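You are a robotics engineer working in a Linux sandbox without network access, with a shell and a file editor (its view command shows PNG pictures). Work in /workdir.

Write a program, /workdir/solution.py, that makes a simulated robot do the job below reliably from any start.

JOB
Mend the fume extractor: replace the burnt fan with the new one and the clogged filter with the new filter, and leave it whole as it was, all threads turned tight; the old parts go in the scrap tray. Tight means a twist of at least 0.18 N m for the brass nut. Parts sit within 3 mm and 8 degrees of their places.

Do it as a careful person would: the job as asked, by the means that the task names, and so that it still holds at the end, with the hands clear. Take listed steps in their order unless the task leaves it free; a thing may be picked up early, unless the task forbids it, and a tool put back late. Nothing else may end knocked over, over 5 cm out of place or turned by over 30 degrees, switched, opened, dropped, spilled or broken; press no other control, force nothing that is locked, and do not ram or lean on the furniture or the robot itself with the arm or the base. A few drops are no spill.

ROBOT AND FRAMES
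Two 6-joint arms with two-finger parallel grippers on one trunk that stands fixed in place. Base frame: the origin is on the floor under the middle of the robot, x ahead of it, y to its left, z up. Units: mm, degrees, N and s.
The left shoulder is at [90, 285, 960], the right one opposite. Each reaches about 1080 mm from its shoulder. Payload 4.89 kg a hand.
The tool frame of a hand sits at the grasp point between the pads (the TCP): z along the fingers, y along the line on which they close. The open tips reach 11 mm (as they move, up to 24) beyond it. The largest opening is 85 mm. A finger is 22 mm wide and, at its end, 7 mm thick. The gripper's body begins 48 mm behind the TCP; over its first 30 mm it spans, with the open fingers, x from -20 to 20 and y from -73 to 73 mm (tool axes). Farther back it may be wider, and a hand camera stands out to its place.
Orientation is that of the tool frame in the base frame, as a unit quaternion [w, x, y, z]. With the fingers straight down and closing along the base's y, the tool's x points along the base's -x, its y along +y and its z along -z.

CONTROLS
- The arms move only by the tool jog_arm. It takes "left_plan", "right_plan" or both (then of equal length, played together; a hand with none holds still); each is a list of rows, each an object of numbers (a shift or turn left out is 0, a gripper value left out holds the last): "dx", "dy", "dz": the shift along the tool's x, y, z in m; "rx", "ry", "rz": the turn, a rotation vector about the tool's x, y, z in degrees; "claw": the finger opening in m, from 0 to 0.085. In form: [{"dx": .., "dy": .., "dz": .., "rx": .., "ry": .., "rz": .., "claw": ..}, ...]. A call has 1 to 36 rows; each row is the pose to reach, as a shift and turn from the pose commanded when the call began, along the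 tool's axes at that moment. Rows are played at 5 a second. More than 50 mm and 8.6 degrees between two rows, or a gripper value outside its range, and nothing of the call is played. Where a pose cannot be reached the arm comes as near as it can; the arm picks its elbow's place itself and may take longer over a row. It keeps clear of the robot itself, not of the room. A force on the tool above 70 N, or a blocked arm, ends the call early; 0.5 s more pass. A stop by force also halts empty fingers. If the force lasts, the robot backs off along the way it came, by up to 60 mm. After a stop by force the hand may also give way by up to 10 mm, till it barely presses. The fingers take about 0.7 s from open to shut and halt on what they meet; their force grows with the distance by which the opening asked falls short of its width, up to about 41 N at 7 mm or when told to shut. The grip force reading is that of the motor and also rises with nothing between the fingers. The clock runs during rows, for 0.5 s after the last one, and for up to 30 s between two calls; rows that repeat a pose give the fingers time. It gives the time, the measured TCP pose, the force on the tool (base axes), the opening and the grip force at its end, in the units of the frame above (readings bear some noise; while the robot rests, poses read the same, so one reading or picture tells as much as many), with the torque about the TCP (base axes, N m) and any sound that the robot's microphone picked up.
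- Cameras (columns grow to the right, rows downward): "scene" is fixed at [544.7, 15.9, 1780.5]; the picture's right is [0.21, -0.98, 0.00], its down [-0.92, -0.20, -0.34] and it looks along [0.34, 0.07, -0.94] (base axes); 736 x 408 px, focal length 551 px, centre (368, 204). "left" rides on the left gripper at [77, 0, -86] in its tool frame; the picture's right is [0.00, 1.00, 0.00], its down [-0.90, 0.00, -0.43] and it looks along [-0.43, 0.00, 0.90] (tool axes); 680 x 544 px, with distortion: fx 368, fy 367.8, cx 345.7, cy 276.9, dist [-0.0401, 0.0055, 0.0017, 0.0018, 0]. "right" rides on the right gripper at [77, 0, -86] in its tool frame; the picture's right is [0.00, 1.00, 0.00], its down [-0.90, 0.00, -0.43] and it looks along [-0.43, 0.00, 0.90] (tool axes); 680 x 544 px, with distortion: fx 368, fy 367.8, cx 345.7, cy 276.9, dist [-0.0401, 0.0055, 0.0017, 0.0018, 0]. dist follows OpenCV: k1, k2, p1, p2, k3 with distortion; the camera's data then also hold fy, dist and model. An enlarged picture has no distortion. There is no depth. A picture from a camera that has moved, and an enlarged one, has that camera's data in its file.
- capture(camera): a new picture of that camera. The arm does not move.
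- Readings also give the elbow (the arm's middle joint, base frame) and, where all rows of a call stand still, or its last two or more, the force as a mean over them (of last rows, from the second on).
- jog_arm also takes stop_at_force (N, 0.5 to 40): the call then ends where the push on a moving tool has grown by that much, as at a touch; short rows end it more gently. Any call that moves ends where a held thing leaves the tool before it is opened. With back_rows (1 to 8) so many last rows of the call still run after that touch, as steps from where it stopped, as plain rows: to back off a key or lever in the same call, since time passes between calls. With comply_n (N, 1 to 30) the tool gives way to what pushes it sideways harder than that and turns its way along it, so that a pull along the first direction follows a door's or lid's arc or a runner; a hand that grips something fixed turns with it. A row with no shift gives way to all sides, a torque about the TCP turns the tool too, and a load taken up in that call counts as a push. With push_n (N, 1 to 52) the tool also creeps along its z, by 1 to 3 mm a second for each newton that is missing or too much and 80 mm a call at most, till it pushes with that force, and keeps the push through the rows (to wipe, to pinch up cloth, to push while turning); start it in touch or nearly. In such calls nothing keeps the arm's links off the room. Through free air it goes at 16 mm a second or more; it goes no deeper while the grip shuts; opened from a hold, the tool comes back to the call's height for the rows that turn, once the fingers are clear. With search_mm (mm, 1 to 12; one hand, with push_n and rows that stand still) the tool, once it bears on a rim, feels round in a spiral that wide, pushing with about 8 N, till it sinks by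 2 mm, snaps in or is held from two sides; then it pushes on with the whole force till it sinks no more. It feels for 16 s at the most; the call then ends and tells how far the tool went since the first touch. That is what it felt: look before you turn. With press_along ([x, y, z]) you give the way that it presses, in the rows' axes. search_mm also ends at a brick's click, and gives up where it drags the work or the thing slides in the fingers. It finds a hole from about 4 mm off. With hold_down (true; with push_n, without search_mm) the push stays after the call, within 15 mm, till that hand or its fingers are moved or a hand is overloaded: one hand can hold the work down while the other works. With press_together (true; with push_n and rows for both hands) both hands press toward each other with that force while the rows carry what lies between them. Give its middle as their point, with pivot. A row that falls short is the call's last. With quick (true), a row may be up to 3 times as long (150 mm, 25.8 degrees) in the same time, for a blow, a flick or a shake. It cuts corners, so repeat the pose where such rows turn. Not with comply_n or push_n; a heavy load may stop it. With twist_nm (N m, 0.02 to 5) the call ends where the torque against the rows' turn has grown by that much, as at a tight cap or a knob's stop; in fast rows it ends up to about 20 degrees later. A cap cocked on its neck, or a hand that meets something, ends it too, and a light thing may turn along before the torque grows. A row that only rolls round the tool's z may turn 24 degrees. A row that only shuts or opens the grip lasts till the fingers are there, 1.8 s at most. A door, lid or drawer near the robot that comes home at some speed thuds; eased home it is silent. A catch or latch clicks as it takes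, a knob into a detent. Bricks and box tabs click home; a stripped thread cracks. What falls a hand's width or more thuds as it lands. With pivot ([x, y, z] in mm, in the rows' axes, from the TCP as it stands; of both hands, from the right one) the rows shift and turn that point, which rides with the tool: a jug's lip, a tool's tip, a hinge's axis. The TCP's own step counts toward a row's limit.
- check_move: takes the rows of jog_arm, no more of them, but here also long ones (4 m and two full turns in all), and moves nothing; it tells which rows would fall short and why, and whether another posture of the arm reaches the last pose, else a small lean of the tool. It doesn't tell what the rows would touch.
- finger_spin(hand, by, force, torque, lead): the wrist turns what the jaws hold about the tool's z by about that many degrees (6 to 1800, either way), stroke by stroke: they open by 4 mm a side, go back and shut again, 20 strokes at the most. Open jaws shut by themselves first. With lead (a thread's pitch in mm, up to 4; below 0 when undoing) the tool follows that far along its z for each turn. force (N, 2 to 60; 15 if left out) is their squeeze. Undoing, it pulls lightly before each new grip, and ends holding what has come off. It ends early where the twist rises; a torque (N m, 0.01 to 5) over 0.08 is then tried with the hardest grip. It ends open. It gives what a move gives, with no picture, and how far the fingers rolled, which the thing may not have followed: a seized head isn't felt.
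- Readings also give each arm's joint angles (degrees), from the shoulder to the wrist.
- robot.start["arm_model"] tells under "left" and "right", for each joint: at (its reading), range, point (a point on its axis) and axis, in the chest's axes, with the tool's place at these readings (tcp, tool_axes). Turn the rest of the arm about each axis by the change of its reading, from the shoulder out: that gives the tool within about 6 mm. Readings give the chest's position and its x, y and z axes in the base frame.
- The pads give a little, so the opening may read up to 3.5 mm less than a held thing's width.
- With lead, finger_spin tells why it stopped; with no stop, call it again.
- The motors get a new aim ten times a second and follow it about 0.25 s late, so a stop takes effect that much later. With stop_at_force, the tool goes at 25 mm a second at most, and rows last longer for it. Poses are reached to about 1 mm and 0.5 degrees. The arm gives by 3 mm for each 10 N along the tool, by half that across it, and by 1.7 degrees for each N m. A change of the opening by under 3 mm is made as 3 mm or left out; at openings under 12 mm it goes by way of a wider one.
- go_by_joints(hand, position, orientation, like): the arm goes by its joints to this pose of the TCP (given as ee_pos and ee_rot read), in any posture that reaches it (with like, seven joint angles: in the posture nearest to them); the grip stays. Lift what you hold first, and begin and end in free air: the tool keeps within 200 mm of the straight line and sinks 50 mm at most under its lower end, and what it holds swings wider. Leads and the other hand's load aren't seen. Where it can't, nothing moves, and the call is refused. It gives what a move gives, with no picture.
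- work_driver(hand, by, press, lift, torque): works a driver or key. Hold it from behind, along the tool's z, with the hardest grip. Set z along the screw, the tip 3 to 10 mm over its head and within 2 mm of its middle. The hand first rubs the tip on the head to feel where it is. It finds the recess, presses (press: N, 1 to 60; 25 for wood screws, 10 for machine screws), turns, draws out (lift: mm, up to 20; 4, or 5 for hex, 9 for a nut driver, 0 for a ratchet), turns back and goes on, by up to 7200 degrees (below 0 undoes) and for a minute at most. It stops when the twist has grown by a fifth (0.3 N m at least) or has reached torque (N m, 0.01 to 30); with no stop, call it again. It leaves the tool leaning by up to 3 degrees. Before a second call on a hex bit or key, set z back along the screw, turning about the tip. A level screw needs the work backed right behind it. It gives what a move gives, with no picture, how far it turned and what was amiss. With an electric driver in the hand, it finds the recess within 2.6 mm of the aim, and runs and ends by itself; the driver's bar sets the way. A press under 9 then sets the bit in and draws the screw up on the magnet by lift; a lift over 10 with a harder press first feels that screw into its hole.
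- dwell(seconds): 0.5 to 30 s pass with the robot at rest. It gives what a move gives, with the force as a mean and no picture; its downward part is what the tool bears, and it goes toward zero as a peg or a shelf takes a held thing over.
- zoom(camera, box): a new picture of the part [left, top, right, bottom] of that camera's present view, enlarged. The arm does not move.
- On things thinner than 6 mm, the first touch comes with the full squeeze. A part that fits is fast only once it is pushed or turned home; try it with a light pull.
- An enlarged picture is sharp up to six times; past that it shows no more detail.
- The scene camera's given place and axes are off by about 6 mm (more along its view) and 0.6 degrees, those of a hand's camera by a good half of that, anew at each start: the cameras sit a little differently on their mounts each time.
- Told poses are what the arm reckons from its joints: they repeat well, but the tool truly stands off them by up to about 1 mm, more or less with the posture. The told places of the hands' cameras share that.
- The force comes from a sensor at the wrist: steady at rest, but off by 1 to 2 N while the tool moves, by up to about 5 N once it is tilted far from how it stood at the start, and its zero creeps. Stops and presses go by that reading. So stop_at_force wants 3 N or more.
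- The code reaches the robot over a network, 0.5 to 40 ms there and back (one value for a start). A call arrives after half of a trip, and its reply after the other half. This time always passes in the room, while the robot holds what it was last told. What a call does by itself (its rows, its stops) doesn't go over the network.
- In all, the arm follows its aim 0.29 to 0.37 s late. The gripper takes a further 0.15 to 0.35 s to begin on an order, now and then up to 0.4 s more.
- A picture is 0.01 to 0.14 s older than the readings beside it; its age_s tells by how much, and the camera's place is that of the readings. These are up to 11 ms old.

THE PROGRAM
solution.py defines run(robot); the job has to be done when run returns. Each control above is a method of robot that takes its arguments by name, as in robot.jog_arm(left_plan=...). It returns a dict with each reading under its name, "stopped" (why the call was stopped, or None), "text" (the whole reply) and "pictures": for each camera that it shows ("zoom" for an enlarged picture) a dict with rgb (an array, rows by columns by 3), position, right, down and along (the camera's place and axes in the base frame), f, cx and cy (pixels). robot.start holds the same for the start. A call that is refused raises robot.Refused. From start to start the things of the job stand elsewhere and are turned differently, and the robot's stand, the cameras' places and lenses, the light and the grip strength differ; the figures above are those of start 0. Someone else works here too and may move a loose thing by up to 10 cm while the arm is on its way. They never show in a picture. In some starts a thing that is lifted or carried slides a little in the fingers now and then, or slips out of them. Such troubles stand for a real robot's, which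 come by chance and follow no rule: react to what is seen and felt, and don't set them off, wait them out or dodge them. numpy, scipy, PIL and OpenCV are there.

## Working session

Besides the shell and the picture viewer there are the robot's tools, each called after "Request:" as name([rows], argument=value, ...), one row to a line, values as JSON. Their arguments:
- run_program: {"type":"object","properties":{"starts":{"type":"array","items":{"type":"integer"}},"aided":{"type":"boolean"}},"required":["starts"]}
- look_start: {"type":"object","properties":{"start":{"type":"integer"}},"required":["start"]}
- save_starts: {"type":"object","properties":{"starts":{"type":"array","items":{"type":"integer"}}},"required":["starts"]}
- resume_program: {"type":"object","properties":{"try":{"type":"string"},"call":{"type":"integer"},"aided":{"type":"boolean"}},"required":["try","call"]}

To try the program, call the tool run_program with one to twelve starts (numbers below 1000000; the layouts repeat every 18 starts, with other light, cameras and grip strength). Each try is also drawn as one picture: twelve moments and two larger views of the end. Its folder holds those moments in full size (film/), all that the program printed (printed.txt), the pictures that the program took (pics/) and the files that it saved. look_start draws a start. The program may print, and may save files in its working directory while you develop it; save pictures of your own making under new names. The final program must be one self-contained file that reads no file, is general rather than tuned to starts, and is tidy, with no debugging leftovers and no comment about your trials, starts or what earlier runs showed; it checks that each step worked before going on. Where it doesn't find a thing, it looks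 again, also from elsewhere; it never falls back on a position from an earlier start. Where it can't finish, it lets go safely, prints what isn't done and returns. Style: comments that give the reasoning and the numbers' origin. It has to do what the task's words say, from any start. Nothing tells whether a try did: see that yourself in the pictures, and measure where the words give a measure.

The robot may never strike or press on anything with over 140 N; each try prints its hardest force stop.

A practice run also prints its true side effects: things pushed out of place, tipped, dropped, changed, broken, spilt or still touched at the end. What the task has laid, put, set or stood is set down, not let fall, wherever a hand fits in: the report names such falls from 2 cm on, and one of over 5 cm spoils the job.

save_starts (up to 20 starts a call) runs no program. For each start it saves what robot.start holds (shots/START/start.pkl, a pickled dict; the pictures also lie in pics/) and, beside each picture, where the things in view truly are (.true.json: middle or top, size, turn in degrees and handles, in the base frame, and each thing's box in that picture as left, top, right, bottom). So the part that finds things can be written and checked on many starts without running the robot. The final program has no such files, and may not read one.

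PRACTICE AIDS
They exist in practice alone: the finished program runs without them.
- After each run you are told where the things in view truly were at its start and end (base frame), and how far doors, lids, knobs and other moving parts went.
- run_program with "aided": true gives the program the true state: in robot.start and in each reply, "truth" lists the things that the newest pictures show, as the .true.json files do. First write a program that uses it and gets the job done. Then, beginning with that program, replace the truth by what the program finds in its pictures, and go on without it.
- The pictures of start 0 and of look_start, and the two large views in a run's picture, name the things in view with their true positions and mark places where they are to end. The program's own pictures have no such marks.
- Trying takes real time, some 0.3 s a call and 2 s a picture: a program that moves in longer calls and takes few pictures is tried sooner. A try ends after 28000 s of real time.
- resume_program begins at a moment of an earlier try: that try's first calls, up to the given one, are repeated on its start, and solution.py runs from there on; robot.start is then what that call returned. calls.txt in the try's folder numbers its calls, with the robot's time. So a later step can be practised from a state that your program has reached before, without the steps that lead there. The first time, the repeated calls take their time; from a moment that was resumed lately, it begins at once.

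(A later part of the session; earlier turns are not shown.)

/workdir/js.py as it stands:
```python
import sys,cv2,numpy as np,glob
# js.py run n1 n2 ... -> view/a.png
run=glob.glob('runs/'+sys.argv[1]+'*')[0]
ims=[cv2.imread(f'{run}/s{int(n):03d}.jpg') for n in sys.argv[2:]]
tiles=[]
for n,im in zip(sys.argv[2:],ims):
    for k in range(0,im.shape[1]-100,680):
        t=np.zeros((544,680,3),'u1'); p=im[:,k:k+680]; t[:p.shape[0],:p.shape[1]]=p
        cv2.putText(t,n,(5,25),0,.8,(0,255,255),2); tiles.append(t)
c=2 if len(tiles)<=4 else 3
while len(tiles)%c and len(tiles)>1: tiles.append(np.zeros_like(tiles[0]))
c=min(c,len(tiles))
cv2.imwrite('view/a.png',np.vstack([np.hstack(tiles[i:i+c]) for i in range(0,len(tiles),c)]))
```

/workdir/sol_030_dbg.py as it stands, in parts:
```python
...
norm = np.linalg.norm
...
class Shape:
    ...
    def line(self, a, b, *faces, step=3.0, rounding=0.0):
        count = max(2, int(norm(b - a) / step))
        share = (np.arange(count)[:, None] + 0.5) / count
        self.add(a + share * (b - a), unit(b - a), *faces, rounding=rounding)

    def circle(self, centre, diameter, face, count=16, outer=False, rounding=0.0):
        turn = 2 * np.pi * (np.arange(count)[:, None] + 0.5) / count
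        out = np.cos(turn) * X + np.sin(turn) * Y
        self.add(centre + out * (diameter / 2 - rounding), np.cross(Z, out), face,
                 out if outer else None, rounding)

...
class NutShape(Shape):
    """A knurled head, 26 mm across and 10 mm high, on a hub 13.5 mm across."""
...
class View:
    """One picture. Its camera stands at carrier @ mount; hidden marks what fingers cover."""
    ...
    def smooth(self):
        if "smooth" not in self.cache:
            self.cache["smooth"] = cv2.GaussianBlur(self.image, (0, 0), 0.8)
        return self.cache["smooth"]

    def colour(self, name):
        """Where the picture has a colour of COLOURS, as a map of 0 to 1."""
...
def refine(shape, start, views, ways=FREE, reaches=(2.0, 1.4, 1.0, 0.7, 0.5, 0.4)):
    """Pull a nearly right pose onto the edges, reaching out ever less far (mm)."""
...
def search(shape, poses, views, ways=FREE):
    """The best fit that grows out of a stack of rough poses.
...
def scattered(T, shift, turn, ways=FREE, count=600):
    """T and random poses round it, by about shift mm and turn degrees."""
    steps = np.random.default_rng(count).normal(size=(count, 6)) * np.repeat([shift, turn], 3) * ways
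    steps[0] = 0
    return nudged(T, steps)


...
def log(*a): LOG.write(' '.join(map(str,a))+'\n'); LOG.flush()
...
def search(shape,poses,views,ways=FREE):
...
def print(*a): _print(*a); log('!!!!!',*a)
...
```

```bash
cd /workdir; for s in 1027 1031 1032 1042; do echo "== $s"; grep -E "HUNTED|PUSH|>>>>>|not where|not show" runs/032_start$s/log.txt | cut -c1-200 | head -42; done
```

```text
== 1027
>>>>> drop first nut [816.9  -4.9 885.2] y89.8 t0.3
   HUNTED #60 first nut [816.7  -5.4 871.7] y78.6 t0.0 TRUE [([817.0, -5.0, 872.0], 22.0, 0)]
>>>>> on the table
   HUNTED #118 second nut [ 939.  -160.3  758.3] y67.1 t0.0 TRUE [([939.0, -160.0, 757.0], -84.0, 0)]
>>>>> drop grille [817.1 -50.6 884.7] y90.1 t0.1
   HUNTED #124 grille [817.2 -50.9 853.6] y89.1 t0.0 TRUE [([817.0, -51.0, 853.0], -91.0, 0)]
>>>>> drop clogged filter [816.9 -50.6 887.5] y90.0 t0.2
   HUNTED #139 clogged filter [816.7 -50.4 840.6] y90.1 t0.0 TRUE [([817.0, -50.0, 840.0], -90.0, 0)]
>>>>> drop duct [817.4 -50.9 886.4] y90.1 t0.3
   HUNTED #153 duct [816.9 -50.5 824.8] y90.6 t0.0 TRUE [([817.0, -50.0, 825.0], -90.0, 0)]
>>>>> drop burnt fan [817.1 -50.5 823.6] y90.1 t0.4
   HUNTED #171 burnt fan [816.6 -50.3 807.8] y90.0 t0.0 TRUE [([817.0, -50.0, 808.0], -90.0, 0)]
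>>>>> drop new fan [817.7 -50.2 825. ] y-0.1 t0.3
   HUNTED #192 new fan [816.5 -50.5 808. ] y0.0 t0.0 TRUE [([816.0, -50.0, 808.0], -90.0, 0)]
>>>>> drop duct [816.5 -50.2 885.1] y90.2 t0.2
   HUNTED #200 duct [816.8 -50.9 825.4] y90.2 t0.0 TRUE [([817.0, -51.0, 825.0], -90.0, 0)]
>>>>> drop new filter [817.2 -49.5 886.7] y-89.9 t0.3
   HUNTED #208 new filter [816.8 -51.1 840.5] y-89.9 t0.0 TRUE [([817.0, -51.0, 840.0], 90.0, 0)]
>>>>> drop grille [817.2 -51.1 885.8] y89.5 t0.0
   HUNTED #216 grille [817.1 -50.  853.4] y89.1 t0.0 TRUE [([817.0, -50.0, 853.0], -91.0, 0)]
   HUNTED #249 first nut [818.9  11.8 810. ] y160.3 t90.0 TRUE [([819.0, 11.0, 811.0], -21.0, 90)]
  PUSH first nut cost inf None None None 1.1s
   HUNTED #269 first nut [819.8  12.  809. ] y162.4 t90.0 TRUE [([819.0, 11.0, 811.0], -21.0, 90)]
   HUNTED #307 second nut [ 938.4 -160.   757.6] y53.1 t0.0 TRUE [([939.0, -160.0, 757.0], -84.0, 0)]
   HUNTED #324 first nut [818.7  11.3 812.9] y161.1 t118.6 TRUE [([819.0, 11.0, 811.0], -21.0, 90)]
  PUSH first nut cost inf None None None 4.0s
   HUNTED #365 first nut [818.9  11.5 810.7] y159.3 t90.0 TRUE [([819.0, 11.0, 811.0], -21.0, 90)]
   HUNTED #406 first nut [819.   11.3 811.2] y159.4 t90.0 TRUE [([819.0, 11.0, 811.0], -21.0, 90)]
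  PUSH first nut cost inf None None None 1.2s
   HUNTED #484 first nut [895.7 252.7 886.5] y-155.4 t129.0 TRUE []
   HUNTED #669 first nut [820.4  15.2 810.4] y173.9 t72.2 TRUE [([819.0, 11.0, 811.0], -21.0, 90)]
  PUSH first nut cost inf None None None 1.1s
   HUNTED #705 first nut [819.   11.3 811.7] y159.4 t90.1 TRUE [([819.0, 11.0, 811.0], -21.0, 90)]
   HUNTED #765 second nut [ 938.7 -160.2  757.9] y42.8 t0.0 TRUE [([939.0, -160.0, 757.0], -84.0, 0)]
  PUSH first nut cost inf None None None 0.9s
   HUNTED #877 first nut [627.  -35.  825.9] y125.7 t79.1 TRUE []
   HUNTED #964 first nut [819.7  11.4 808.8] y160.5 t90.0 TRUE [([819.0, 11.0, 811.0], -21.0, 90)]
  PUSH first nut cost inf None None None 0.9s
   HUNTED #997 first nut [818.9  11.5 811.3] y159.6 t90.0 TRUE [([819.0, 11.0, 811.0], -21.0, 90)]
   HUNTED #1117 second nut [ 938.9 -160.2  757.9] y56.3 t0.0 TRUE [([939.0, -160.0, 757.0], -84.0, 0)]
  PUSH first nut cost inf None None None 0.9s
   HUNTED #1277 first nut [818.8  11.5 810.7] y159.3 t90.0 TRUE [([819.0, 11.0, 811.0], -21.0, 90)]
== 1031
>>>>> drop first nut [716.3  45.3 885.6] y90.1 t0.7
   HUNTED #59 first nut [716.2  45.4 872.4] y104.0 t0.0 TRUE [([717.0, 45.0, 872.0], 63.0, 0)]
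>>>>> on the table
   HUNTED #113 second nut [ 835.7 -111.6  757.7] y16.2 t0.0 TRUE [([836.0, -112.0, 757.0], -114.0, 0)]
>>>>> drop grille [717.2  -0.3 885.2] y89.8 t0.0
   HUNTED #119 grille [716.6  -0.  854. ] y89.9 t0.0 TRUE [([717.0, -1.0, 853.0], -90.0, 0)]
>>>>> drop clogged filter [716.7  -0.2 887.7] y90.0 t0.1
   HUNTED #134 clogged filter [716.6  -0.  840.7] y90.1 t0.0 TRUE [([717.0, -1.0, 840.0], -90.0, 0)]
>>>>> drop duct [718.3   0.4 887. ] y89.9 t0.1
   HUNTED #148 duct [716.7   0.2 861.5] y89.5 t8.9 TRUE [([717.0, 0.0, 861.0], -90.0, 9)]
>>>>> drop burnt fan [716.4  -0.1 823.7] y90.0 t0.1
   HUNTED #166 burnt fan [716.3  -0.2 808.7] y89.8 t0.0 TRUE [([717.0, -1.0, 808.0], -90.0, 0)]
   HUNTED #185 new fan [616.1  80.5 772. ] y22.9 t0.0 TRUE [([616.0, 80.0, 772.0], 23.0, 0)]
>>>>> drop new fan [716.2   0.3 825.3] y0.0 t0.3
   HUNTED #196 new fan [716.2   0.4 808.3] y-0.1 t0.0 TRUE [([717.0, 0.0, 808.0], 0.0, 0)]
>>>>> drop duct [717.9   0.7 885.8] y89.5 t0.1
   HUNTED #219 duct [716.3  -0.2 860.3] y90.1 t7.0 TRUE [([717.0, -1.0, 860.0], -90.0, 7)]
>>>>> drop new filter [716.5  -0.  888.5] y-90.2 t0.2
   HUNTED #238 new filter [716.7   0.2 840.5] y-90.2 t0.0 TRUE [([717.0, -1.0, 840.0], 90.0, 0)]
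   HUNTED #246 grille [ 584.7 -165.3  766.6] y90.2 t0.0 TRUE [([585.0, -166.0, 767.0], -90.0, 0)]
>>>>> drop grille [716.3   0.3 886.2] y90.0 t0.2
   HUNTED #254 grille [716.1   0.2 853.4] y89.9 t0.0 TRUE [([717.0, 0.0, 853.0], -90.0, 0)]
>>>>> drop first nut [716.9  44.6 888. ] y-149.9 t0.1
   HUNTED #277 first nut [716.9  45.  872.3] y-150.3 t0.0 TRUE [([717.0, 44.0, 872.0], -160.0, 0)]
>>>>> drop second nut [716.2 -44.2 888.3] y29.7 t0.2
   HUNTED #307 second nut [716.1 -44.6 872.8] y37.5 t0.0 TRUE [([717.0, -45.0, 872.0], -110.0, 0)]
== 1032
>>>>> drop first nut [665.9 -55.  884.7] y90.5 t0.8
   HUNTED #61 first nut [666.3 -55.1 871.9] y86.8 t0.0 TRUE [([667.0, -55.0, 872.0], -86.0, 0)]
>>>>> on the table
   HUNTED #225 second nut LOST TRUE [([667.0, 35.0, 769.0], -34.0, 0), ([808.0, -279.0, 757.0], 25.0, 0)]
== 1042
>>>>> drop first nut [ 716.9 -145.1  885.2] y-90.6 t0.4
   HUNTED #57 first nut [ 717.1 -145.2  872. ] y-86.9 t0.0 TRUE [([717.0, -145.0, 872.0], -63.0, 0)]
>>>>> on the table
   HUNTED #202 second nut [ 841.5 -206.3  757.2] y-75.7 t0.0 TRUE [([841.0, -207.0, 757.0], -30.0, 0)]
>>>>> drop grille [ 717.  -100.2  884.5] y-90.2 t0.1
   HUNTED #208 grille [ 716.7 -100.3  853.7] y-90.3 t0.0 TRUE [([717.0, -100.0, 853.0], -90.0, 0)]
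>>>>> drop clogged filter [ 717.9 -100.3  887.1] y-90.0 t0.0
   HUNTED #223 clogged filter [717.2 -99.9 840.3] y-89.9 t0.0 TRUE [([717.0, -100.0, 840.0], -90.0, 0)]
>>>>> drop duct [ 718.  -100.6  886.9] y-90.1 t0.1
   HUNTED #237 duct [ 716.6 -101.   825.3] y-90.3 t0.0 TRUE [([716.0, -101.0, 825.0], -90.0, 0)]
>>>>> drop burnt fan [ 717.1 -100.5  823.5] y-90.2 t0.2
   HUNTED #255 burnt fan [ 717.7 -100.3  807.9] y-90.1 t0.0 TRUE [([717.0, -100.0, 808.0], -90.0, 0)]
>>>>> drop new fan [ 715.8 -101.   826. ] y0.2 t0.3
   HUNTED #276 new fan [ 717.6 -100.3  807.9] y-0.2 t0.0 TRUE [([718.0, -101.0, 808.0], 180.0, 0)]
>>>>> drop duct [ 717.6 -100.4  886.1] y-90.1 t0.2
   HUNTED #284 duct [ 717.1 -101.1  825.6] y-89.5 t0.0 TRUE [([717.0, -101.0, 825.0], -90.0, 0)]
>>>>> drop new filter [717.9 -99.9 887.8] y-90.1 t0.1
   HUNTED #292 new filter [717.7 -99.8 840.2] y-89.3 t0.0 TRUE [([717.0, -100.0, 840.0], -89.0, 0)]
>>>>> drop grille [716.6 -99.6 885.5] y-90.0 t0.0
   HUNTED #300 grille [717.8 -99.8 853.9] y-90.1 t0.0 TRUE [([718.0, -100.0, 853.0], -90.0, 0)]
>>>>> drop first nut [ 717.4 -145.6  888.2] y-30.6 t0.5
   HUNTED #312 first nut [ 717.2 -145.1  871.9] y-19.4 t0.0 TRUE [([717.0, -145.0, 872.0], 18.0, 0)]
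>>>>> drop second nut [717.3 -55.4 888. ] y-90.2 t0.3
   HUNTED #342 second nut [713.6 -83.5 864.5] y73.7 t180.0 TRUE [([713.0, -84.0, 865.0], 19.0, 180)]
   HUNTED #353 second nut [716.4  94.1 775.5] y-90.3 t90.0 TRUE [([716.0, 94.0, 775.0], -90.0, 90)]
!!!!! Trying again: the second nut is not where it was.
   HUNTED #367 second nut [716.6  93.4 775.5] y-89.4 t90.0 TRUE [([716.0, 94.0, 775.0], -90.0, 90)]
!!!!! Trying again: the second nut is not where it was.
   HUNTED #383 second nut [716.7  93.8 775.5] y-89.9 t90.0 TRUE [([716.0, 94.0, 775.0], -90.0, 90)]
   HUNTED #403 second nut [716.   93.9 775.5] y-89.6 t90.0 TRUE [([716.0, 94.0, 775.0], -90.0, 90)]
!!!!! Trying again: the second nut is not where it was.
   HUNTED #422 second nut [716.5  94.1 775.5] y-89.5 t90.0 TRUE [([716.0, 94.0, 775.0], -90.0, 90)]
   HUNTED #442 second nut [716.1  93.9 775.5] y-90.0 t90.0 TRUE [([716.0, 94.0, 775.0], -90.0, 90)]
!!!!! Trying again: the second nut is not where it was.
   HUNTED #456 second nut [716.8  94.1 775.5] y-90.1 t90.0 TRUE [([716.0, 94.0, 775.0], -90.0, 90)]
!!!!! Trying again: the second nut is not where it was.
   HUNTED #485 second nut [716.6  93.8 775.5] y-89.4 t90.0 TRUE [([716.0, 94.0, 775.0], -90.0, 90)]
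!!!!! Trying again: the second nut is not where it was.
   HUNTED #503 second nut [716.6  93.8 775.5] y-89.9 t90.0 TRUE [([716.0, 94.0, 775.0], -90.0, 90)]
!!!!! Trying again: the second nut does not show in the fingers.
   HUNTED #524 second nut [719.1 185.4 770.6] y166.7 t0.0 TRUE [([719.0, 185.0, 769.0], -173.0, 0)]
```

```bash
cd /workdir && L=runs/032_start1042/log.txt; n=$(grep -n "HUNTED #353" $L | head -1 | cut -d: -f1); sed -n "$((n-28)),\$p" $L | grep -vE " spot | confirm " | cut -c1-190 | head -150
```

```text
   HUNTED #342 second nut [713.6 -83.5 864.5] y73.7 t180.0 TRUE [([713.0, -84.0, 865.0], 19.0, 180)]
  plan second nut cost 114.9 right 38 lean 55 13.4s
   #343 track yellow 26 [713.4 -83.6 864.5] y73.9 t180.0 s0.83 n77 c0.97 q0.80  | from [713.6 -83.5 864.5]
   #344 track yellow 26 [713.4 -83.4 865.5] y74.3 t179.3 s0.83 n77 c0.96 q0.79  | from [713.4 -83.6 864.5]
1866s r creep [710.5 -69.3 908.6] w 38.1 F [-0.5, -0.1, 2.2] G 0.1  
1868s r creep [710.3 -70.6 893.3] w 38.1 F [-0.7, -0.2, 1.8] G 0.1  
1870s r creep [710.  -70.3 887.6] w 38.1 F [-0.6, -0.4, 2.4] G 0.1  
1871s r creep [710.1 -70.4 883.8] w 38.1 F [-0.7, -0.1, 2.3] G 0.2  
1872s r straddle [710.1 -71.3 881.8] w 38.1 F [-0.3, 0.0, 1.9] G 0.1  
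   #345 track yellow 26 [713.5 -83.6 864.5] y73.6 t180.0 s0.80 n74 c0.95 q0.76  | from [713.4 -83.6 864.5]
   #346 track yellow 26 [713.4 -83.4 865.3] y73.4 t179.6 s0.80 n74 c0.95 q0.76  | from [713.5 -83.6 864.5]
1875s r grip [709.9 -71.2 882.1] w 25.6 F [-0.2, 0.4, 2.8] G 31.9  
1877s r lift [710.  -71.  896.8] w 25.6 F [-0.2, 0.1, 1.8] G 32.0  
1892s r set_down [699.6  98.  817.8] w 25.6 F [-0.8, -0.3, 1.0] G 32.1  
1895s r set_down [699.5  98.5 788.1] w 25.6 F [-0.5, 0.1, 1.9] G 32.1 stopped in row 13 (right hand): the force on the tool change 
1897s r grip [699.5  98.5 788.1] w 35.5 F [-0.6, 0.3, 1.2] G 0.1  
1898s r release [699.3  98.6 813.1] w 35.5 F [-1.0, -0.4, 1.2] G 0.0  
   HUNTED #353 second nut [716.4  94.1 775.5] y-90.3 t90.0 TRUE [([716.0, 94.0, 775.0], -90.0, 90)]
  plan second nut cost 83.7 left 38 lean 35 3.0s
   #354 track yellow 26 [717.5  92.8 775.5] y-90.1 t90.0 s0.53 n34 c0.88 q0.44 BAD | from [716.4  94.1 775.5]
!!!!! Trying again: the second nut is not where it was.
1932s l recover [736.   94.  853.4] w 38.4 F [-2.4, -2.4, 2.7] G 0.1  
   HUNTED #367 second nut [716.6  93.4 775.5] y-89.4 t90.0 TRUE [([716.0, 94.0, 775.0], -90.0, 90)]
   #368 track tan 112 [ 738.  -405.5  774.5] y-89.8 t0.0 s0.85 n155 c1.00 q0.85  | from [ 738.2 -405.4  774.5]
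   #369 track red 210 [ 736.9 -370.2  774.5] y-89.9 t0.0 s0.81 n198 c0.88 q0.77  | from [ 737.5 -370.2  774.5]
   #370 track brown 50 [ 738.  -303.5  776.5] y-90.0 t0.0 s0.84 n147 c1.00 q0.73  | from [ 737.6 -303.4  776.5]
   #371 track_by_top teal 112 None s0.00 n0 c0.00 q0.00 BAD | from [717.7 -99.9 853.9]
   #372 track white 160 [716.7 -98.5 780.5] y-90.4 t0.0 s0.91 n60 c0.94 q0.91  | from [ 716.9 -100.5  780.5]
   #373 track yellow 26 None s0.00 n0 c0.00 q0.00 BAD | from [716.6  93.4 775.5]
   #374 track yellow 26 [715.9  93.3 775.5] y-89.3 t90.0 s0.65 n44 c0.86 q0.51  | from [716.6  93.4 775.5]
   #375 track yellow 26 [719.4  99.  754.4] y-89.2 t88.8 s0.72 n49 c0.99 q0.62  | from [715.9  93.3 775.5]
  plan second nut cost 83.6 left 38 lean 35 2.9s
   #376 track yellow 26 [717.4  93.9 775.5] y-90.4 t90.0 s0.59 n39 c0.74 q0.46 BAD | from [715.9  93.3 775.5]
!!!!! Trying again: the second nut is not where it was.
1986s l recover [735.7  93.4 853.8] w 38.4 F [-1.6, -2.5, 2.5] G 0.0  
   HUNTED #383 second nut [716.7  93.8 775.5] y-89.9 t90.0 TRUE [([716.0, 94.0, 775.0], -90.0, 90)]
   #384 track tan 112 [ 738.3 -405.3  774.5] y-89.8 t0.0 s0.86 n157 c1.00 q0.86  | from [ 737.4 -405.5  774.5]
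   #385 track red 210 [ 737.2 -370.   774.5] y-90.0 t0.0 s0.82 n199 c0.89 q0.77  | from [ 736.9 -370.2  774.5]
   #386 track brown 50 [ 738.3 -303.2  776.5] y-90.0 t0.0 s0.83 n146 c1.00 q0.73  | from [ 738.3 -303.3  776.5]
   #387 track_by_top teal 112 None s0.00 n0 c0.00 q0.00 BAD | from [717.4 -97.9 853.9]
   #388 track white 160 [717.  -98.  780.5] y-90.5 t0.0 s0.91 n60 c0.99 q0.91  | from [716.7 -98.5 780.5]
   #389 track yellow 26 None s0.00 n0 c0.00 q0.00 BAD | from [716.7  93.8 775.5]
   #390 track yellow 26 [716.   93.4 775.5] y-89.0 t90.0 s0.56 n38 c0.89 q0.48 BAD | from [716.7  93.8 775.5]
   HUNTED #403 second nut [716.   93.9 775.5] y-89.6 t90.0 TRUE [([716.0, 94.0, 775.0], -90.0, 90)]
  plan second nut cost 91.6 left 38 lean 35 3.0s
   #404 track yellow 26 [717.3  94.1 775.5] y-90.6 t90.0 s0.53 n35 c0.55 q0.42 BAD | from [716.   93.9 775.5]
!!!!! Trying again: the second nut is not where it was.
2057s l recover [735.6  94.  853.7] w 38.1 F [-2.2, -1.8, 1.7] G 0.0  
   HUNTED #422 second nut [716.5  94.1 775.5] y-89.5 t90.0 TRUE [([716.0, 94.0, 775.0], -90.0, 90)]
   #423 track tan 112 [ 738.1 -405.2  774.5] y-89.8 t0.0 s0.85 n155 c1.00 q0.85  | from [ 738.5 -405.1  774.5]
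   #424 track red 210 [ 737.  -369.9  774.5] y-89.9 t0.0 s0.83 n203 c0.88 q0.77  | from [ 737.2 -370.   774.5]
   #425 track brown 50 [ 738.1 -303.2  776.5] y-90.1 t0.0 s0.85 n150 c1.00 q0.73  | from [ 738.2 -303.1  776.5]
   #426 track_by_top teal 112 None s0.00 n0 c0.00 q0.00 BAD | from [717.7 -97.4 853.9]
   #427 track white 160 [716.8 -98.  780.5] y-90.4 t0.0 s0.91 n59 c1.00 q0.91  | from [717.  -98.  780.5]
   #428 track yellow 26 None s0.00 n0 c0.00 q0.00 BAD | from [716.5  94.1 775.5]
   #429 track yellow 26 [716.1  93.4 775.5] y-90.4 t90.0 s0.59 n40 c0.86 q0.49 BAD | from [716.5  94.1 775.5]
   HUNTED #442 second nut [716.1  93.9 775.5] y-90.0 t90.0 TRUE [([716.0, 94.0, 775.0], -90.0, 90)]
  plan second nut cost 107.7 left 38 lean 35 2.7s
   #443 track yellow 26 [717.3  94.1 775.5] y-90.5 t90.0 s0.55 n35 c0.74 q0.43 BAD | from [716.1  93.9 775.5]
!!!!! Trying again: the second nut is not where it was.
2142s l recover [735.8  93.8 854.2] w 38.7 F [-1.9, -2.1, 1.8] G 0.0  
   HUNTED #456 second nut [716.8  94.1 775.5] y-90.1 t90.0 TRUE [([716.0, 94.0, 775.0], -90.0, 90)]
   #457 track tan 112 [ 738.1 -405.2  774.5] y-89.8 t0.0 s0.84 n152 c1.00 q0.84  | from [ 738.  -405.2  774.5]
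   #458 track red 210 [ 736.9 -369.9  774.5] y-89.9 t0.0 s0.80 n194 c0.90 q0.76  | from [ 737.  -369.9  774.5]
   #459 track brown 50 [ 738.1 -303.2  776.5] y-90.0 t0.0 s0.87 n153 c1.00 q0.74  | from [ 738.1 -303.1  776.5]
   #460 track_by_top teal 112 None s0.00 n0 c0.00 q0.00 BAD | from [717.6 -97.4 853.9]
   #461 track white 160 [716.7 -98.1 780.5] y-90.4 t0.0 s0.91 n60 c1.00 q0.91  | from [716.8 -98.  780.5]
   #462 track yellow 26 None s0.00 n0 c0.00 q0.00 BAD | from [716.8  94.1 775.5]
   #463 track yellow 26 [715.9  93.6 775.5] y-89.8 t90.0 s0.66 n45 c0.89 q0.54  | from [716.8  94.1 775.5]
   #464 track yellow 26 [719.3  99.1 754.6] y-88.9 t88.4 s0.75 n51 c0.99 q0.66  | from [715.9  93.6 775.5]
  plan second nut cost 131.7 left 38 lean 35 2.8s
   #465 track yellow 26 [717.4  94.1 775.5] y-90.7 t90.0 s0.62 n41 c0.66 q0.48  | from [715.9  93.6 775.5]
   #466 track yellow 26 [716.7  95.5 758.4] y-89.2 t88.6 s0.72 n49 c0.87 q0.64  | from [717.4  94.1 775.5]
2189s l creep [737.7  93.9 819.2] w 38.1 F [-3.0, -2.1, 3.0] G 0.0  
2191s l creep [736.9  94.3 802.9] w 38.1 F [-1.7, -2.2, 2.6] G 0.0  
2192s l creep [736.6  94.2 796.5] w 38.1 F [-2.6, -1.2, 2.9] G 0.0  
2194s l creep [736.6  94.2 792.7] w 38.1 F [-2.2, -2.2, 2.6] G 0.0  
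2195s l straddle [736.7  93.2 790.9] w 38.1 F [-2.1, -2.3, 2.4] G 0.1  
   #467 track yellow 26 [716.7  93.9 775.5] y-88.0 t90.0 s0.63 n40 c0.82 q0.52 BAD | from [717.4  94.1 775.5]
!!!!! Trying again: the second nut is not where it was.
2197s l recover [736.8  93.3 815.9] w 38.1 F [-3.1, -2.3, 1.7] G 0.1  
   HUNTED #485 second nut [716.6  93.8 775.5] y-89.4 t90.0 TRUE [([716.0, 94.0, 775.0], -90.0, 90)]
   #486 track tan 112 [ 738.2 -405.2  774.5] y-89.8 t0.0 s0.86 n156 c1.00 q0.86  | from [ 738.  -405.2  774.5]
   #487 track red 210 [ 737.1 -369.9  774.5] y-89.9 t0.0 s0.83 n202 c0.88 q0.77  | from [ 736.9 -369.9  774.5]
   #488 track brown 50 [ 738.3 -303.1  776.5] y-90.0 t0.0 s0.81 n143 c1.00 q0.70  | from [ 738.2 -303.2  776.5]
   #489 track_by_top teal 112 None s0.00 n0 c0.00 q0.00 BAD | from [717.5 -97.4 853.9]
   #490 track white 160 [716.9 -97.9 780.5] y-90.5 t0.0 s0.92 n61 c1.00 q0.92  | from [716.7 -98.1 780.5]
   #491 track yellow 26 None s0.00 n0 c0.00 q0.00 BAD | from [716.6  93.8 775.5]
   #492 track yellow 26 [716.   93.6 775.5] y-90.0 t90.0 s0.68 n47 c0.87 q0.53  | from [716.6  93.8 775.5]
   #493 track yellow 26 [718.5  95.6 762.4] y-92.1 t86.7 s0.68 n46 c0.98 q0.57  | from [716.   93.6 775.5]
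  plan second nut cost 163.7 left 38 lean 35 3.3s
   #494 track yellow 26 [717.4  96.4 775.5] y-92.2 t90.0 s0.70 n45 c0.81 q0.54  | from [716.   93.6 775.5]
   #495 track yellow 26 [716.6  93.5 764.4] y-88.9 t92.0 s0.96 n65 c0.90 q0.80  | from [717.4  96.4 775.5]
  plan second nut cost 159.5 left 38 lean 35 3.0s
   #496 track yellow 26 [717.4  96.7 775.5] y-91.5 t90.0 s0.59 n39 c0.84 q0.44 BAD | from [717.4  96.4 775.5]
!!!!! Trying again: the second nut is not where it was.
2266s l recover [736.9  95.6 854.8] w 38.1 F [-3.0, -2.0, 2.5] G 0.0  
   HUNTED #503 second nut [716.6  93.8 775.5] y-89.9 t90.0 TRUE [([716.0, 94.0, 775.0], -90.0, 90)]
   #504 track tan 112 [ 738.2 -405.3  774.5] y-89.8 t0.0 s0.84 n153 c1.00 q0.84  | from [ 738.4 -405.2  774.5]
   #505 track red 210 [ 737.1 -370.1  774.5] y-90.0 t0.0 s0.81 n197 c0.89 q0.76  | from [ 737.1 -369.9  774.5]
   #506 track brown 50 [ 738.2 -303.4  776.5] y-90.1 t0.0 s0.88 n154 c1.00 q0.75  | from [ 738.3 -303.3  776.5]
   #507 track_by_top teal 112 None s0.00 n0 c0.00 q0.00 BAD | from [717.7 -97.2 853.9]
   #508 track white 160 [716.8 -98.3 780.5] y-90.4 t0.0 s0.91 n60 c1.00 q0.91  | from [716.9 -97.9 780.5]
   #509 track yellow 26 None s0.00 n0 c0.00 q0.00 BAD | from [716.6  93.8 775.5]
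   #510 track yellow 26 [715.9  93.3 775.5] y-90.1 t90.0 s0.65 n44 c0.88 q0.53  | from [716.6  93.8 775.5]
   #511 track yellow 26 [719.4  98.9 755. ] y-89.2 t87.5 s0.69 n47 c0.97 q0.62  | from [715.9  93.3 775.5]
  plan second nut cost 203.7 left 38 lean 35 3.2s
   #512 track yellow 26 [717.4  94.1 775.5] y-90.3 t90.0 s0.64 n42 c0.75 q0.53  | from [715.9  93.3 775.5]
   #513 track yellow 26 [716.7  93.6 767.7] y-89.5 t92.6 s0.92 n60 c0.94 q0.79  | from [717.4  94.1 775.5]
2316s l creep [737.   93.8 819.1] w 38.1 F [-2.4, -2.4, 2.5] G 0.1  
2318s l creep [736.9  94.  803.9] w 38.1 F [-2.2, -2.0, 2.7] G 0.0  
2320s l creep [736.9  93.8 796.7] w 38.1 F [-2.8, -2.3, 3.2] G 0.0  
2321s l creep [736.8  94.5 792.8] w 38.1 F [-2.2, -1.9, 2.8] G 0.1  
2322s l straddle [736.9  94.4 790.1] w 38.1 F [-1.9, -1.0, 2.9] G 0.0  
   #514 track yellow 26 [717.4  93.9 775.5] y-90.8 t90.0 s0.72 n46 c0.91 q0.56  | from [717.4  94.1 775.5]
   #515 track yellow 26 [716.1  93.6 766.1] y-90.3 t93.2 s0.97 n64 c1.00 q0.86  | from [717.4  93.9 775.5]
2324s l creep [736.9  93.4 793.1] w 38.1 F [-1.8, -2.2, 2.1] G 0.1  
2326s l straddle [736.5  93.5 791. ] w 38.1 F [-2.4, -1.5, 2.4] G 0.0  
   #516 track yellow 26 [717.1  94.1 775.5] y-90.7 t90.0 s0.72 n46 c0.91 q0.56  | from [717.4  93.9 775.5]
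   #517 track yellow 26 [716.1  93.6 766.9] y-90.3 t91.3 s0.91 n58 c1.00 q0.80  | from [717.1  94.1 775.5]
2328s l grip [736.6  93.5 791.1] w 25.3 F [-2.5, -1.5, 2.4] G 31.9  
2330s l lift [737.   93.3 806.5] w 25.3 F [-2.5, -2.5, 1.9] G 31.5  
!!!!! Trying again: the second nut does not show in the fingers.
2356s l unload [721.6 202.2 790. ] w 25.3 F [0.0, 0.6, 4.0] G 31.9 stopped in row 19 (left hand): the force on the tool changed 
2357s l grip [721.6 202.2 790. ] w 36.0 F [0.1, 0.8, 3.1] G 0.0  
2359s l release [721.3 202.4 814.9] w 36.0 F [0.3, 0.5, 2.4] G 0.2  
   HUNTED #524 second nut [719.1 185.4 770.6] y166.7 t0.0 TRUE [([719.0, 185.0, 769.0], -173.0, 0)]
   #525 track tan 112 [ 738.1 -405.2  774.5] y-89.8 t0.0 s0.84 n153 c1.00 q0.84  | from [ 738.1 -405.5  774.5]
   #526 track red 210 [ 737.  -369.9  774.5] y-89.9 t0.0 s0.82 n200 c0.89 q0.77  | from [ 737.1 -370.1  774.5]
   #527 track brown 50 [ 738.2 -303.1  776.5] y-90.0 t0.0 s0.84 n148 c1.00 q0.72  | from [ 738.1 -303.2  776.5]
   #528 track_by_top teal 112 None s0.00 n0 c0.00 q0.00 BAD | from [717.6 -97.7 853.9]
   #529 track white 160 [716.8 -98.  780.5] y-90.4 t0.0 s0.91 n62 c0.95 q0.91  | from [716.8 -98.3 780.5]
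   #530 track yellow 26 None s0.00 n0 c0.00 q0.00 BAD | from [719.1 185.4 770.6]
   #531 track yellow 26 [719.6 184.9 770.6] y166.8 t0.0 s0.60 n48 c0.96 q0.59  | from [719.1 185.4 770.6]
   #532 track yellow 26 [717.  186.6 762.5] y172.0 t9.6 s0.79 n63 c1.00 q0.78  | from [719.6 184.9 770.6]
  plan second nut cost 8.4 right 38 lean 0 6.4s
   #533 track yellow 26 [719.3 185.  770.6] y166.9 t0.0 s0.88 n70 c0.99 q0.78  | from [719.6 184.9 770.6]
   #534 track yellow 26 [719.4 184.9 770.8] y167.0 t1.8 s0.88 n70 c0.99 q0.78  | from [719.3 185.  770.6]
2407s r creep [719.8 185.2 818.3] w 38.4 F [-0.2, 1.3, 0.2] G 0.1  
2409s r creep [719.5 185.  802.3] w 38.4 F [-0.5, 0.6, -0.1] G 0.1  
2411s r creep [719.8 185.1 795.4] w 38.4 F [-0.6, 1.0, 0.4] G 0.0  
2412s r creep [719.1 185.  791.5] w 38.4 F [-0.4, 0.9, 0.1] G 0.0  
2413s r straddle [719.1 184.9 789.3] w 38.4 F [-0.1, 0.5, 0.0] G 0.1  
   #535 track yellow 26 [719.3 185.  770.6] y166.9 t0.0 s0.93 n74 c0.98 q0.80  | from [719.3 185.  770.6]
   #536 track yellow 26 [719.2 185.1 770.4] y167.0 t0.6 s0.91 n73 c0.98 q0.79  | from [719.3 185.  770.6]
2416s r grip [719.1 184.9 789.4] w 25.6 F [-0.4, 0.7, 0.3] G 31.5  
2418s r lift [719.  185.1 804.4] w 25.6 F [-0.6, 1.1, 0.0] G 32.0  
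   #537 check_grip yellow 26 [-0.  -0.1 18.7] y150.0 t179.6 s0.98 n52 c1.00 q0.88  | from [-0.  -0.1 18.8]
   #538 check_grip yellow 26 [-0.  -0.1 18.7] y150.0 t179.3 s1.00 n53 c0.96 q0.94  | from [-0.  -0.1 18.7]
   #539 track_by_top teal 112 [ 717.7 -100.1  854. ] y-90.4 t0.0 s0.97 n118 c0.89 q0.83  | from [717.5 -97.3 853.9]
```

```bash
cd /workdir && L=runs/032_start1027/log.txt; n=$(grep -n "HUNTED #249" $L | head -1 | cut -d: -f1); sed -n "$((n-45)),$((n+3))p" $L | grep -vE " spot " | cut -c1-190; python js.py 032_start1027 247 248 249
```

```text
  plan first nut cost 6.0 left 38 lean 0 3.3s
   #217 track yellow 26 [769.7  84.1 770. ] y-150.0 t0.0 s0.72 n58 c0.98 q0.68  | from [770.2  84.2 770. ]
   #218 track yellow 26 [771.3  82.9 766.9] y-136.9 t4.6 s0.80 n64 c0.99 q0.78  | from [769.7  84.1 770. ]
1514s l creep [769.3  83.7 816.8] w 37.6 F [0.5, -0.6, -0.7] G 0.1  
1516s l creep [769.2  83.9 800.4] w 37.6 F [0.9, -0.7, -0.8] G 0.0  
1518s l creep [768.9  83.7 794.5] w 37.6 F [0.7, -0.4, -0.8] G 0.0  
1519s l creep [769.9  84.5 790.9] w 37.6 F [0.6, -0.5, -0.9] G 0.1  
1520s l straddle [769.   83.8 788.9] w 37.6 F [0.4, -0.6, -0.4] G 0.1  
   #219 track yellow 26 [769.7  84.1 770. ] y-150.2 t0.0 s0.80 n64 c0.97 q0.71  | from [769.7  84.1 770. ]
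   #220 track yellow 26 [769.9  84.  769.8] y-150.4 t0.0 s0.82 n66 c0.97 q0.73  | from [769.7  84.1 770. ]
1523s l grip [769.   83.8 789. ] w 26.0 F [0.5, -0.5, -0.5] G 34.8  
1525s l lift [769.3  83.9 803.9] w 26.0 F [0.3, -0.5, -1.9] G 34.4  
   #221 check_grip yellow 26 [-0.6 -0.  18.7] y-59.6 t179.8 s0.98 n53 c1.00 q0.94  | from [-0.6  0.6 19. ]
1529s l travel [814.1  -3.1 911.2] w 0.0 F [0.4, -0.2, -1.0] G 28.8 stopped in row 6 (left hand): the held thing left the tool;  
!!!!! Trying again: the first nut slipped out of the fingers.
1531s l grip [814.   -3.4 911.1] w 20.0 F [0.4, -0.2, -0.9] G 0.0  
1533s l recover [814.1  -3.3 936.3] w 20.0 F [0.7, -0.3, -1.2] G 0.0  
   #222 confirm yellow 26 [817.7  15.4 830.1] y-146.2 t22.8 s0.45 n72 c0.52 q0.27 BAD | from [816.8  -5.7 866. ]
   #223 confirm yellow 26 [822.1  18.  851.5] y6.0 t6.0 s0.43 n69 c0.57 q0.24 BAD | from [813.6  21.8 874.3]
   #224 confirm yellow 26 [822.   16.8 848.5] y-111.7 t104.3 s0.49 n78 c0.57 q0.31 BAD | from [810.9  24.6 878.9]
   #225 confirm yellow 26 [820.5  18.1 849.3] y76.9 t151.5 s0.41 n75 c0.50 q0.24 BAD | from [823.8   6.6 874. ]
   #226 confirm yellow 26 [821.7  16.6 861.8] y60.8 t81.7 s0.52 n80 c0.75 q0.35 BAD | from [816.6  25.2 876.1]
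   #235 confirm yellow 26 [827.6  47.7 742.1] y-178.8 t74.2 s0.62 n51 c0.00 q0.25 BAD | from [835.   25.1 754.8]
   #236 confirm yellow 26 [835.9  54.  769.3] y178.5 t98.9 s0.22 n32 c0.00 q0.13 BAD | from [836.1  25.9 750.6]
   #245 confirm yellow 26 [820.6  16.4 810.2] y154.3 t88.6 s0.75 n77 c1.00 q0.65  | from [816.1  19.6 825.2]
   #246 confirm yellow 26 [817.7  11.8 811.6] y-12.3 t15.7 s0.47 n48 c0.83 q0.35 BAD | from [818.2  22.9 827.7]
   #247 confirm yellow 26 [818.9  11.6 810.2] y23.8 t91.2 s0.91 n74 c0.96 q0.80  | from [816.   24.9 832.3]
   #248 confirm yellow 26 [818.8  10.  815.9] y149.6 t153.9 s0.48 n62 c1.00 q0.30 BAD | from [827.4   8.8 827.3]
   #249 confirm yellow 26 [820.6  16.3 810.2] y-17.0 t88.0 s0.75 n75 c0.95 q0.65  | from [820.8  26.6 829.5]
   HUNTED #249 first nut [818.9  11.8 810. ] y160.3 t90.0 TRUE [([819.0, 11.0, 811.0], -21.0, 90)]
  plan first nut cost inf None None None 3.4s
  PUSH first nut cost inf None None None 1.1s
!!!!! Trying again: no grip on the first nut was free.
```

View /workdir/view/a.png

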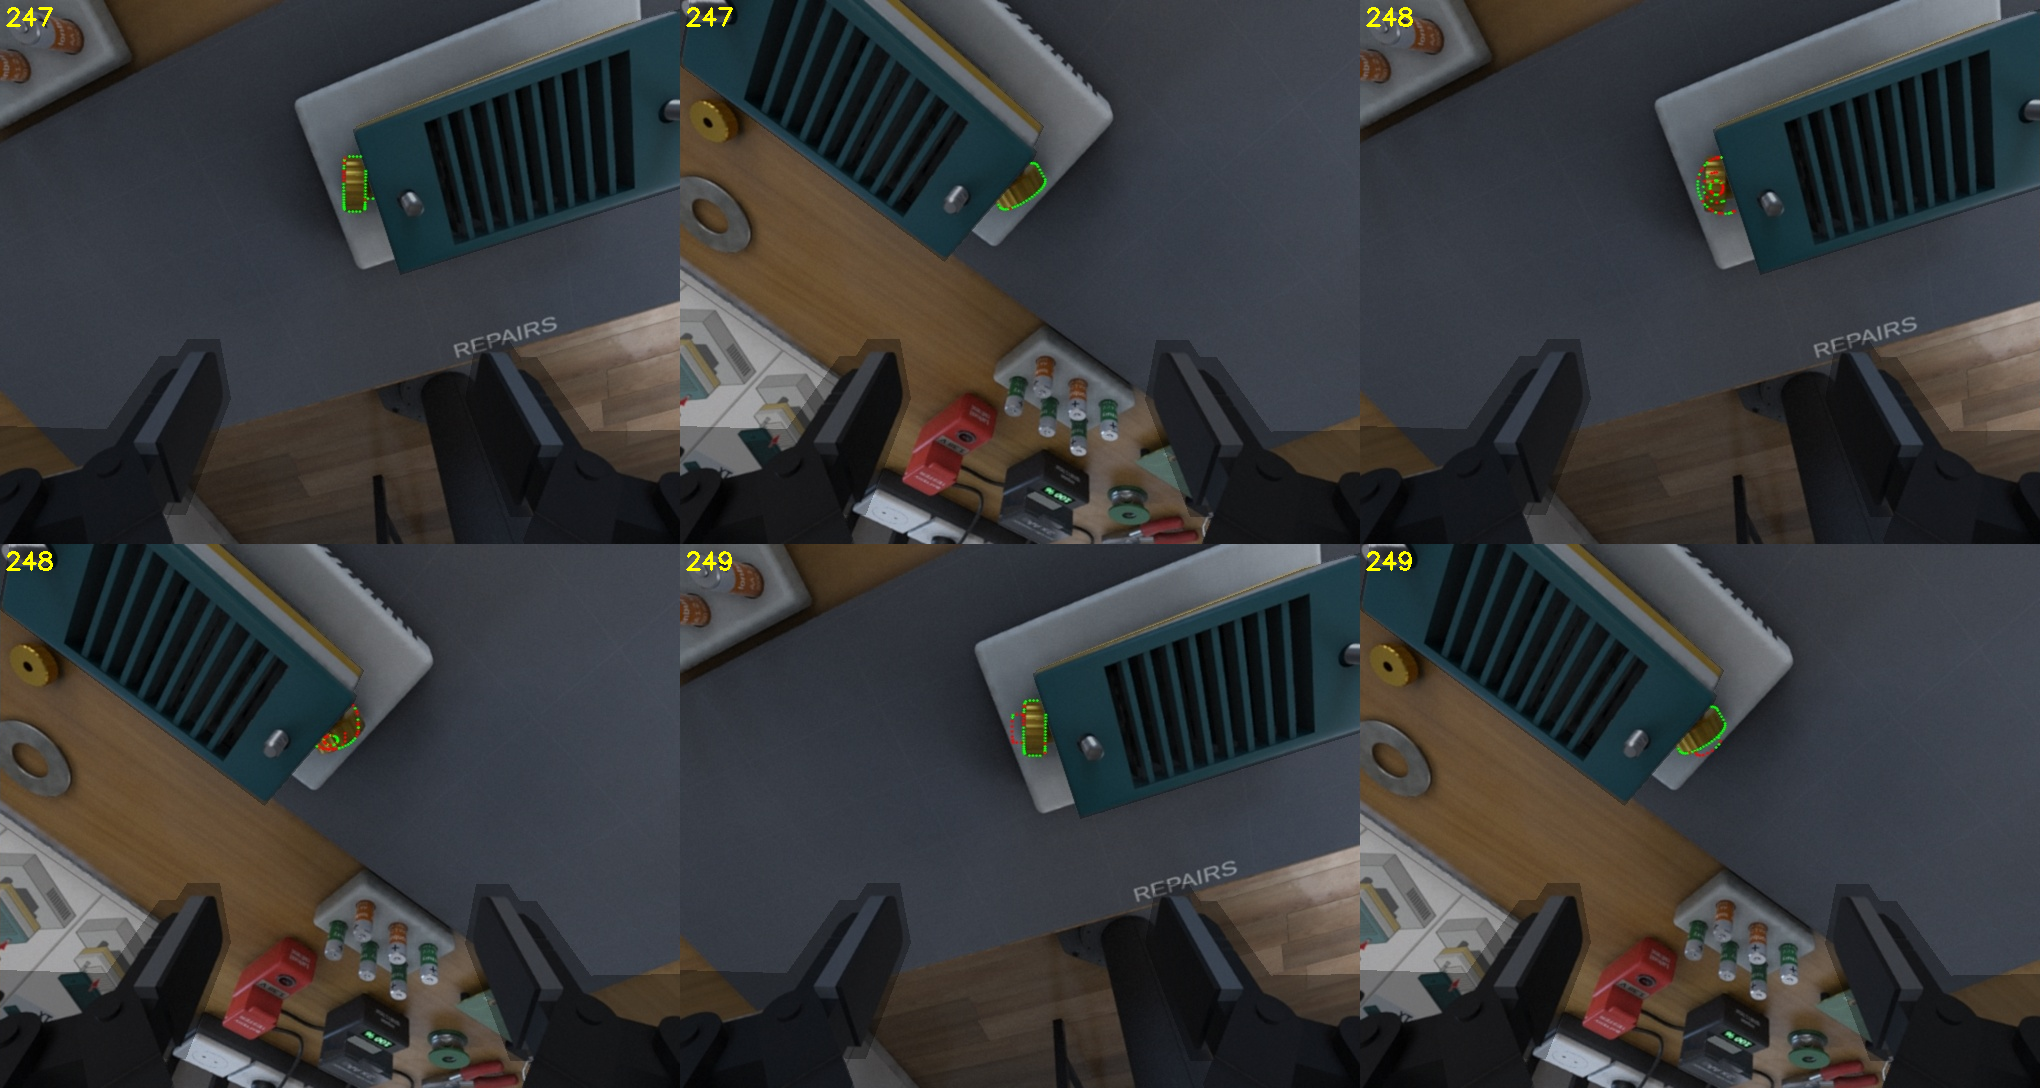

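```bash
cd /workdir && cat cj.py; python cj.py 032_start1042 354 404 443 494 495 496 514 515
```

```text
# cj.py run n.. : enlarged crop round the overlay dots of sNNN.jpg, raw beside it if pickled -> view/a.png
import sys,cv2,numpy as np,glob,pickle,os
run=glob.glob('runs/'+sys.argv[1]+'*')[0]; tiles=[]
for n in sys.argv[2:]:
    im=cv2.imread(f'{run}/s{int(n):03d}.jpg')[:,:680]
    g=(im[...,1].astype(int)-np.maximum(im[...,0],im[...,2]))>120
    ys,xs=np.nonzero(g); cx,cy=int(np.median(xs)),int(np.median(ys)); r=55
    ims=[im]
    p=f'{run}/s{int(n):03d}.pkl'
    if os.path.exists(p): ims.append(pickle.load(open(p,'rb'))[3][0]['image'][...,::-1])
    for i in ims:
        c=np.pad(i,((r,r),(r,r),(0,0)))[cy:cy+2*r,cx:cx+2*r]; tiles.append(cv2.resize(c,None,fx=3,fy=3,interpolation=cv2.INTER_CUBIC))
cv2.imwrite('view/a.png',np.hstack(tiles))
```

View /workdir/view/a.png

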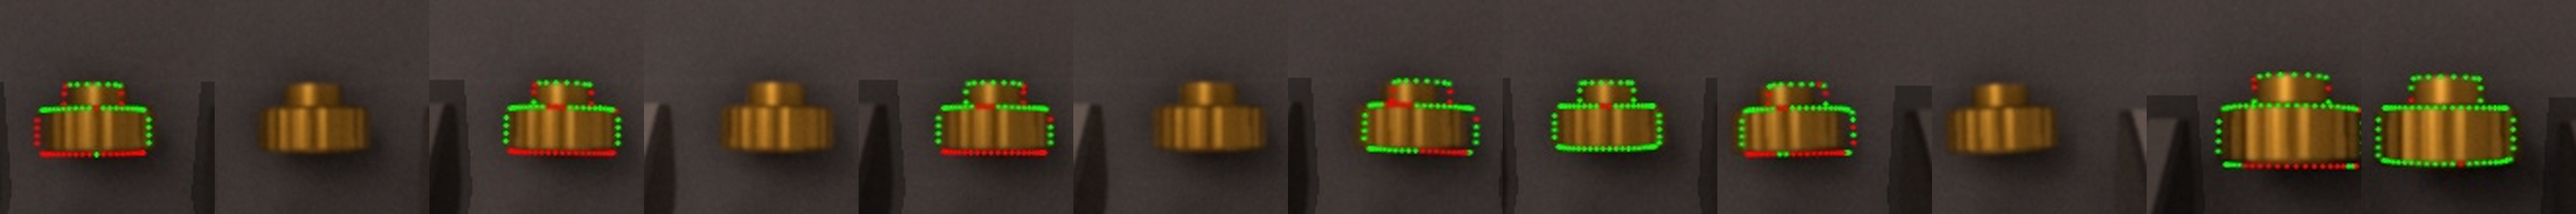

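```bash
cd /workdir && cat > t9.py <<'P'
from off import *
import re,os
cases=[]
for L in sorted(glob.glob('runs/02[7-9]_*/log.txt')+glob.glob('runs/03*/log.txt')):
    for l in open(L):
        m=re.search(r'#(\d+) (track|check_grip) yellow 26 \[(.*?)\] y(\S+) t(\S+) s(\S+) n(\d+) c(\S+) q(\S+) BAD \| from \[(.*?)\]',l)
        if m and float(m[8])>0.5 and int(m[7])>24 and norm(np.array(m[3].split(),float)-np.array(m[10].split(),float))<3:
            f=L[:-7]+'s%03d.pkl'%int(m[1])
            if os.path.exists(f): cases.append((f,float(m[5]),m[2]))
def load(f):
    c,s,poses,vs,ways=pickle.load(open(f,'rb')); views=[]
    for d in vs:
        v=View.__new__(View); v.__dict__=dict(d,image=d['image'].astype('f4'),hidden=d['hidden'].astype('f4'),cache={}); v.smooth(); v.colour('yellow'); v.cache.pop('hsv'); v.image=None; views.append(v)
    return poses[0],views,ways
import collections as C
by=C.defaultdict(list)
for f,t,w in cases:
    k=int(round(t/45)*45) if w=='track' else 'grip'
    if len(by[k])<14: by[k].append(load(f))
print({k:len(v) for k,v in by.items()})
def nut(low=-2.4,hub=13.5,dia=26,top=7.5,bot=-8.1,r=1.4):
    s=NutShape(); s.points,s.along,s.face_a,s.face_b=np.zeros((4,0,3)); s.rounding=np.zeros(0)
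    s.circle(7.5*Z,6.4,Z,count=24); s.circle(bot*Z,6.4,-Z,count=24); s.circle((bot+.5)*Z,hub,-Z,count=16,outer=True,rounding=.5)
    s.circle((top-r)*Z,dia,Z,count=48,outer=True,rounding=r); s.circle((low+r)*Z,dia,-Z,count=48,outer=True,rounding=r)
    for a,b,(l,h,R) in itertools.product((X,-X),(Y,-Y),((low+r,top-r,dia/2),(bot+.5,low-.2,hub/2))): s.line(l*Z,h*Z,a,b,step=1.7,rounding=R)
    return s
def ev(**k):
    s=nut(**k); out={}
    for key,v in by.items():
        out[key]='%.2f'%np.mean([max(refine(s,T2,views,ways).share for T2 in scattered(T,.7,1,ways,3)) for T,views,ways in v])
    print(k,out,flush=True)
if __name__=='__main__':
    ev()
    for k in (dict(low=-1.9),dict(low=-1.5),dict(hub=12.8),dict(hub=12.2),dict(dia=25.5),dict(dia=25),dict(bot=-7.5),dict(r=.8),dict(r=2),dict(low=-1.5,hub=12.5,bot=-7.5),dict(low=-1.5,hub=12.5,bot=-7.5,dia=25.5),dict(low=-1.9,hub=12.8,bot=-7.5,dia=25.6)): ev(**k)
P
(ulimit -v 3000000; time python t9.py)
```

```text
{180: 4, 0: 4, 90: 14}
{} {180: '0.68', 0: '0.74', 90: '0.66'}
{'low': -1.9} {180: '0.73', 0: '0.68', 90: '0.72'}
{'low': -1.5} {180: '0.74', 0: '0.62', 90: '0.72'}
{'hub': 12.8} {180: '0.60', 0: '0.74', 90: '0.67'}
{'hub': 12.2} {180: '0.61', 0: '0.74', 90: '0.67'}
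{'dia': 25.5} {180: '0.80', 0: '0.74', 90: '0.65'}
{'dia': 25} {180: '0.73', 0: '0.64', 90: '0.65'}
{'bot': -7.5} {180: '0.64', 0: '0.74', 90: '0.69'}
{'r': 0.8} {180: '0.61', 0: '0.74', 90: '0.64'}
{'r': 2} {180: '0.74', 0: '0.72', 90: '0.67'}
{'low': -1.5, 'hub': 12.5, 'bot': -7.5} {180: '0.64', 0: '0.62', 90: '0.77'}
{'low': -1.5, 'hub': 12.5, 'bot': -7.5, 'dia': 25.5} {180: '0.69', 0: '0.65', 90: '0.76'}
{'low': -1.9, 'hub': 12.8, 'bot': -7.5, 'dia': 25.6} {180: '0.71', 0: '0.66', 90: '0.77'}
real	0m11.760s
user	0m11.795s
sys	0m0.169s
```

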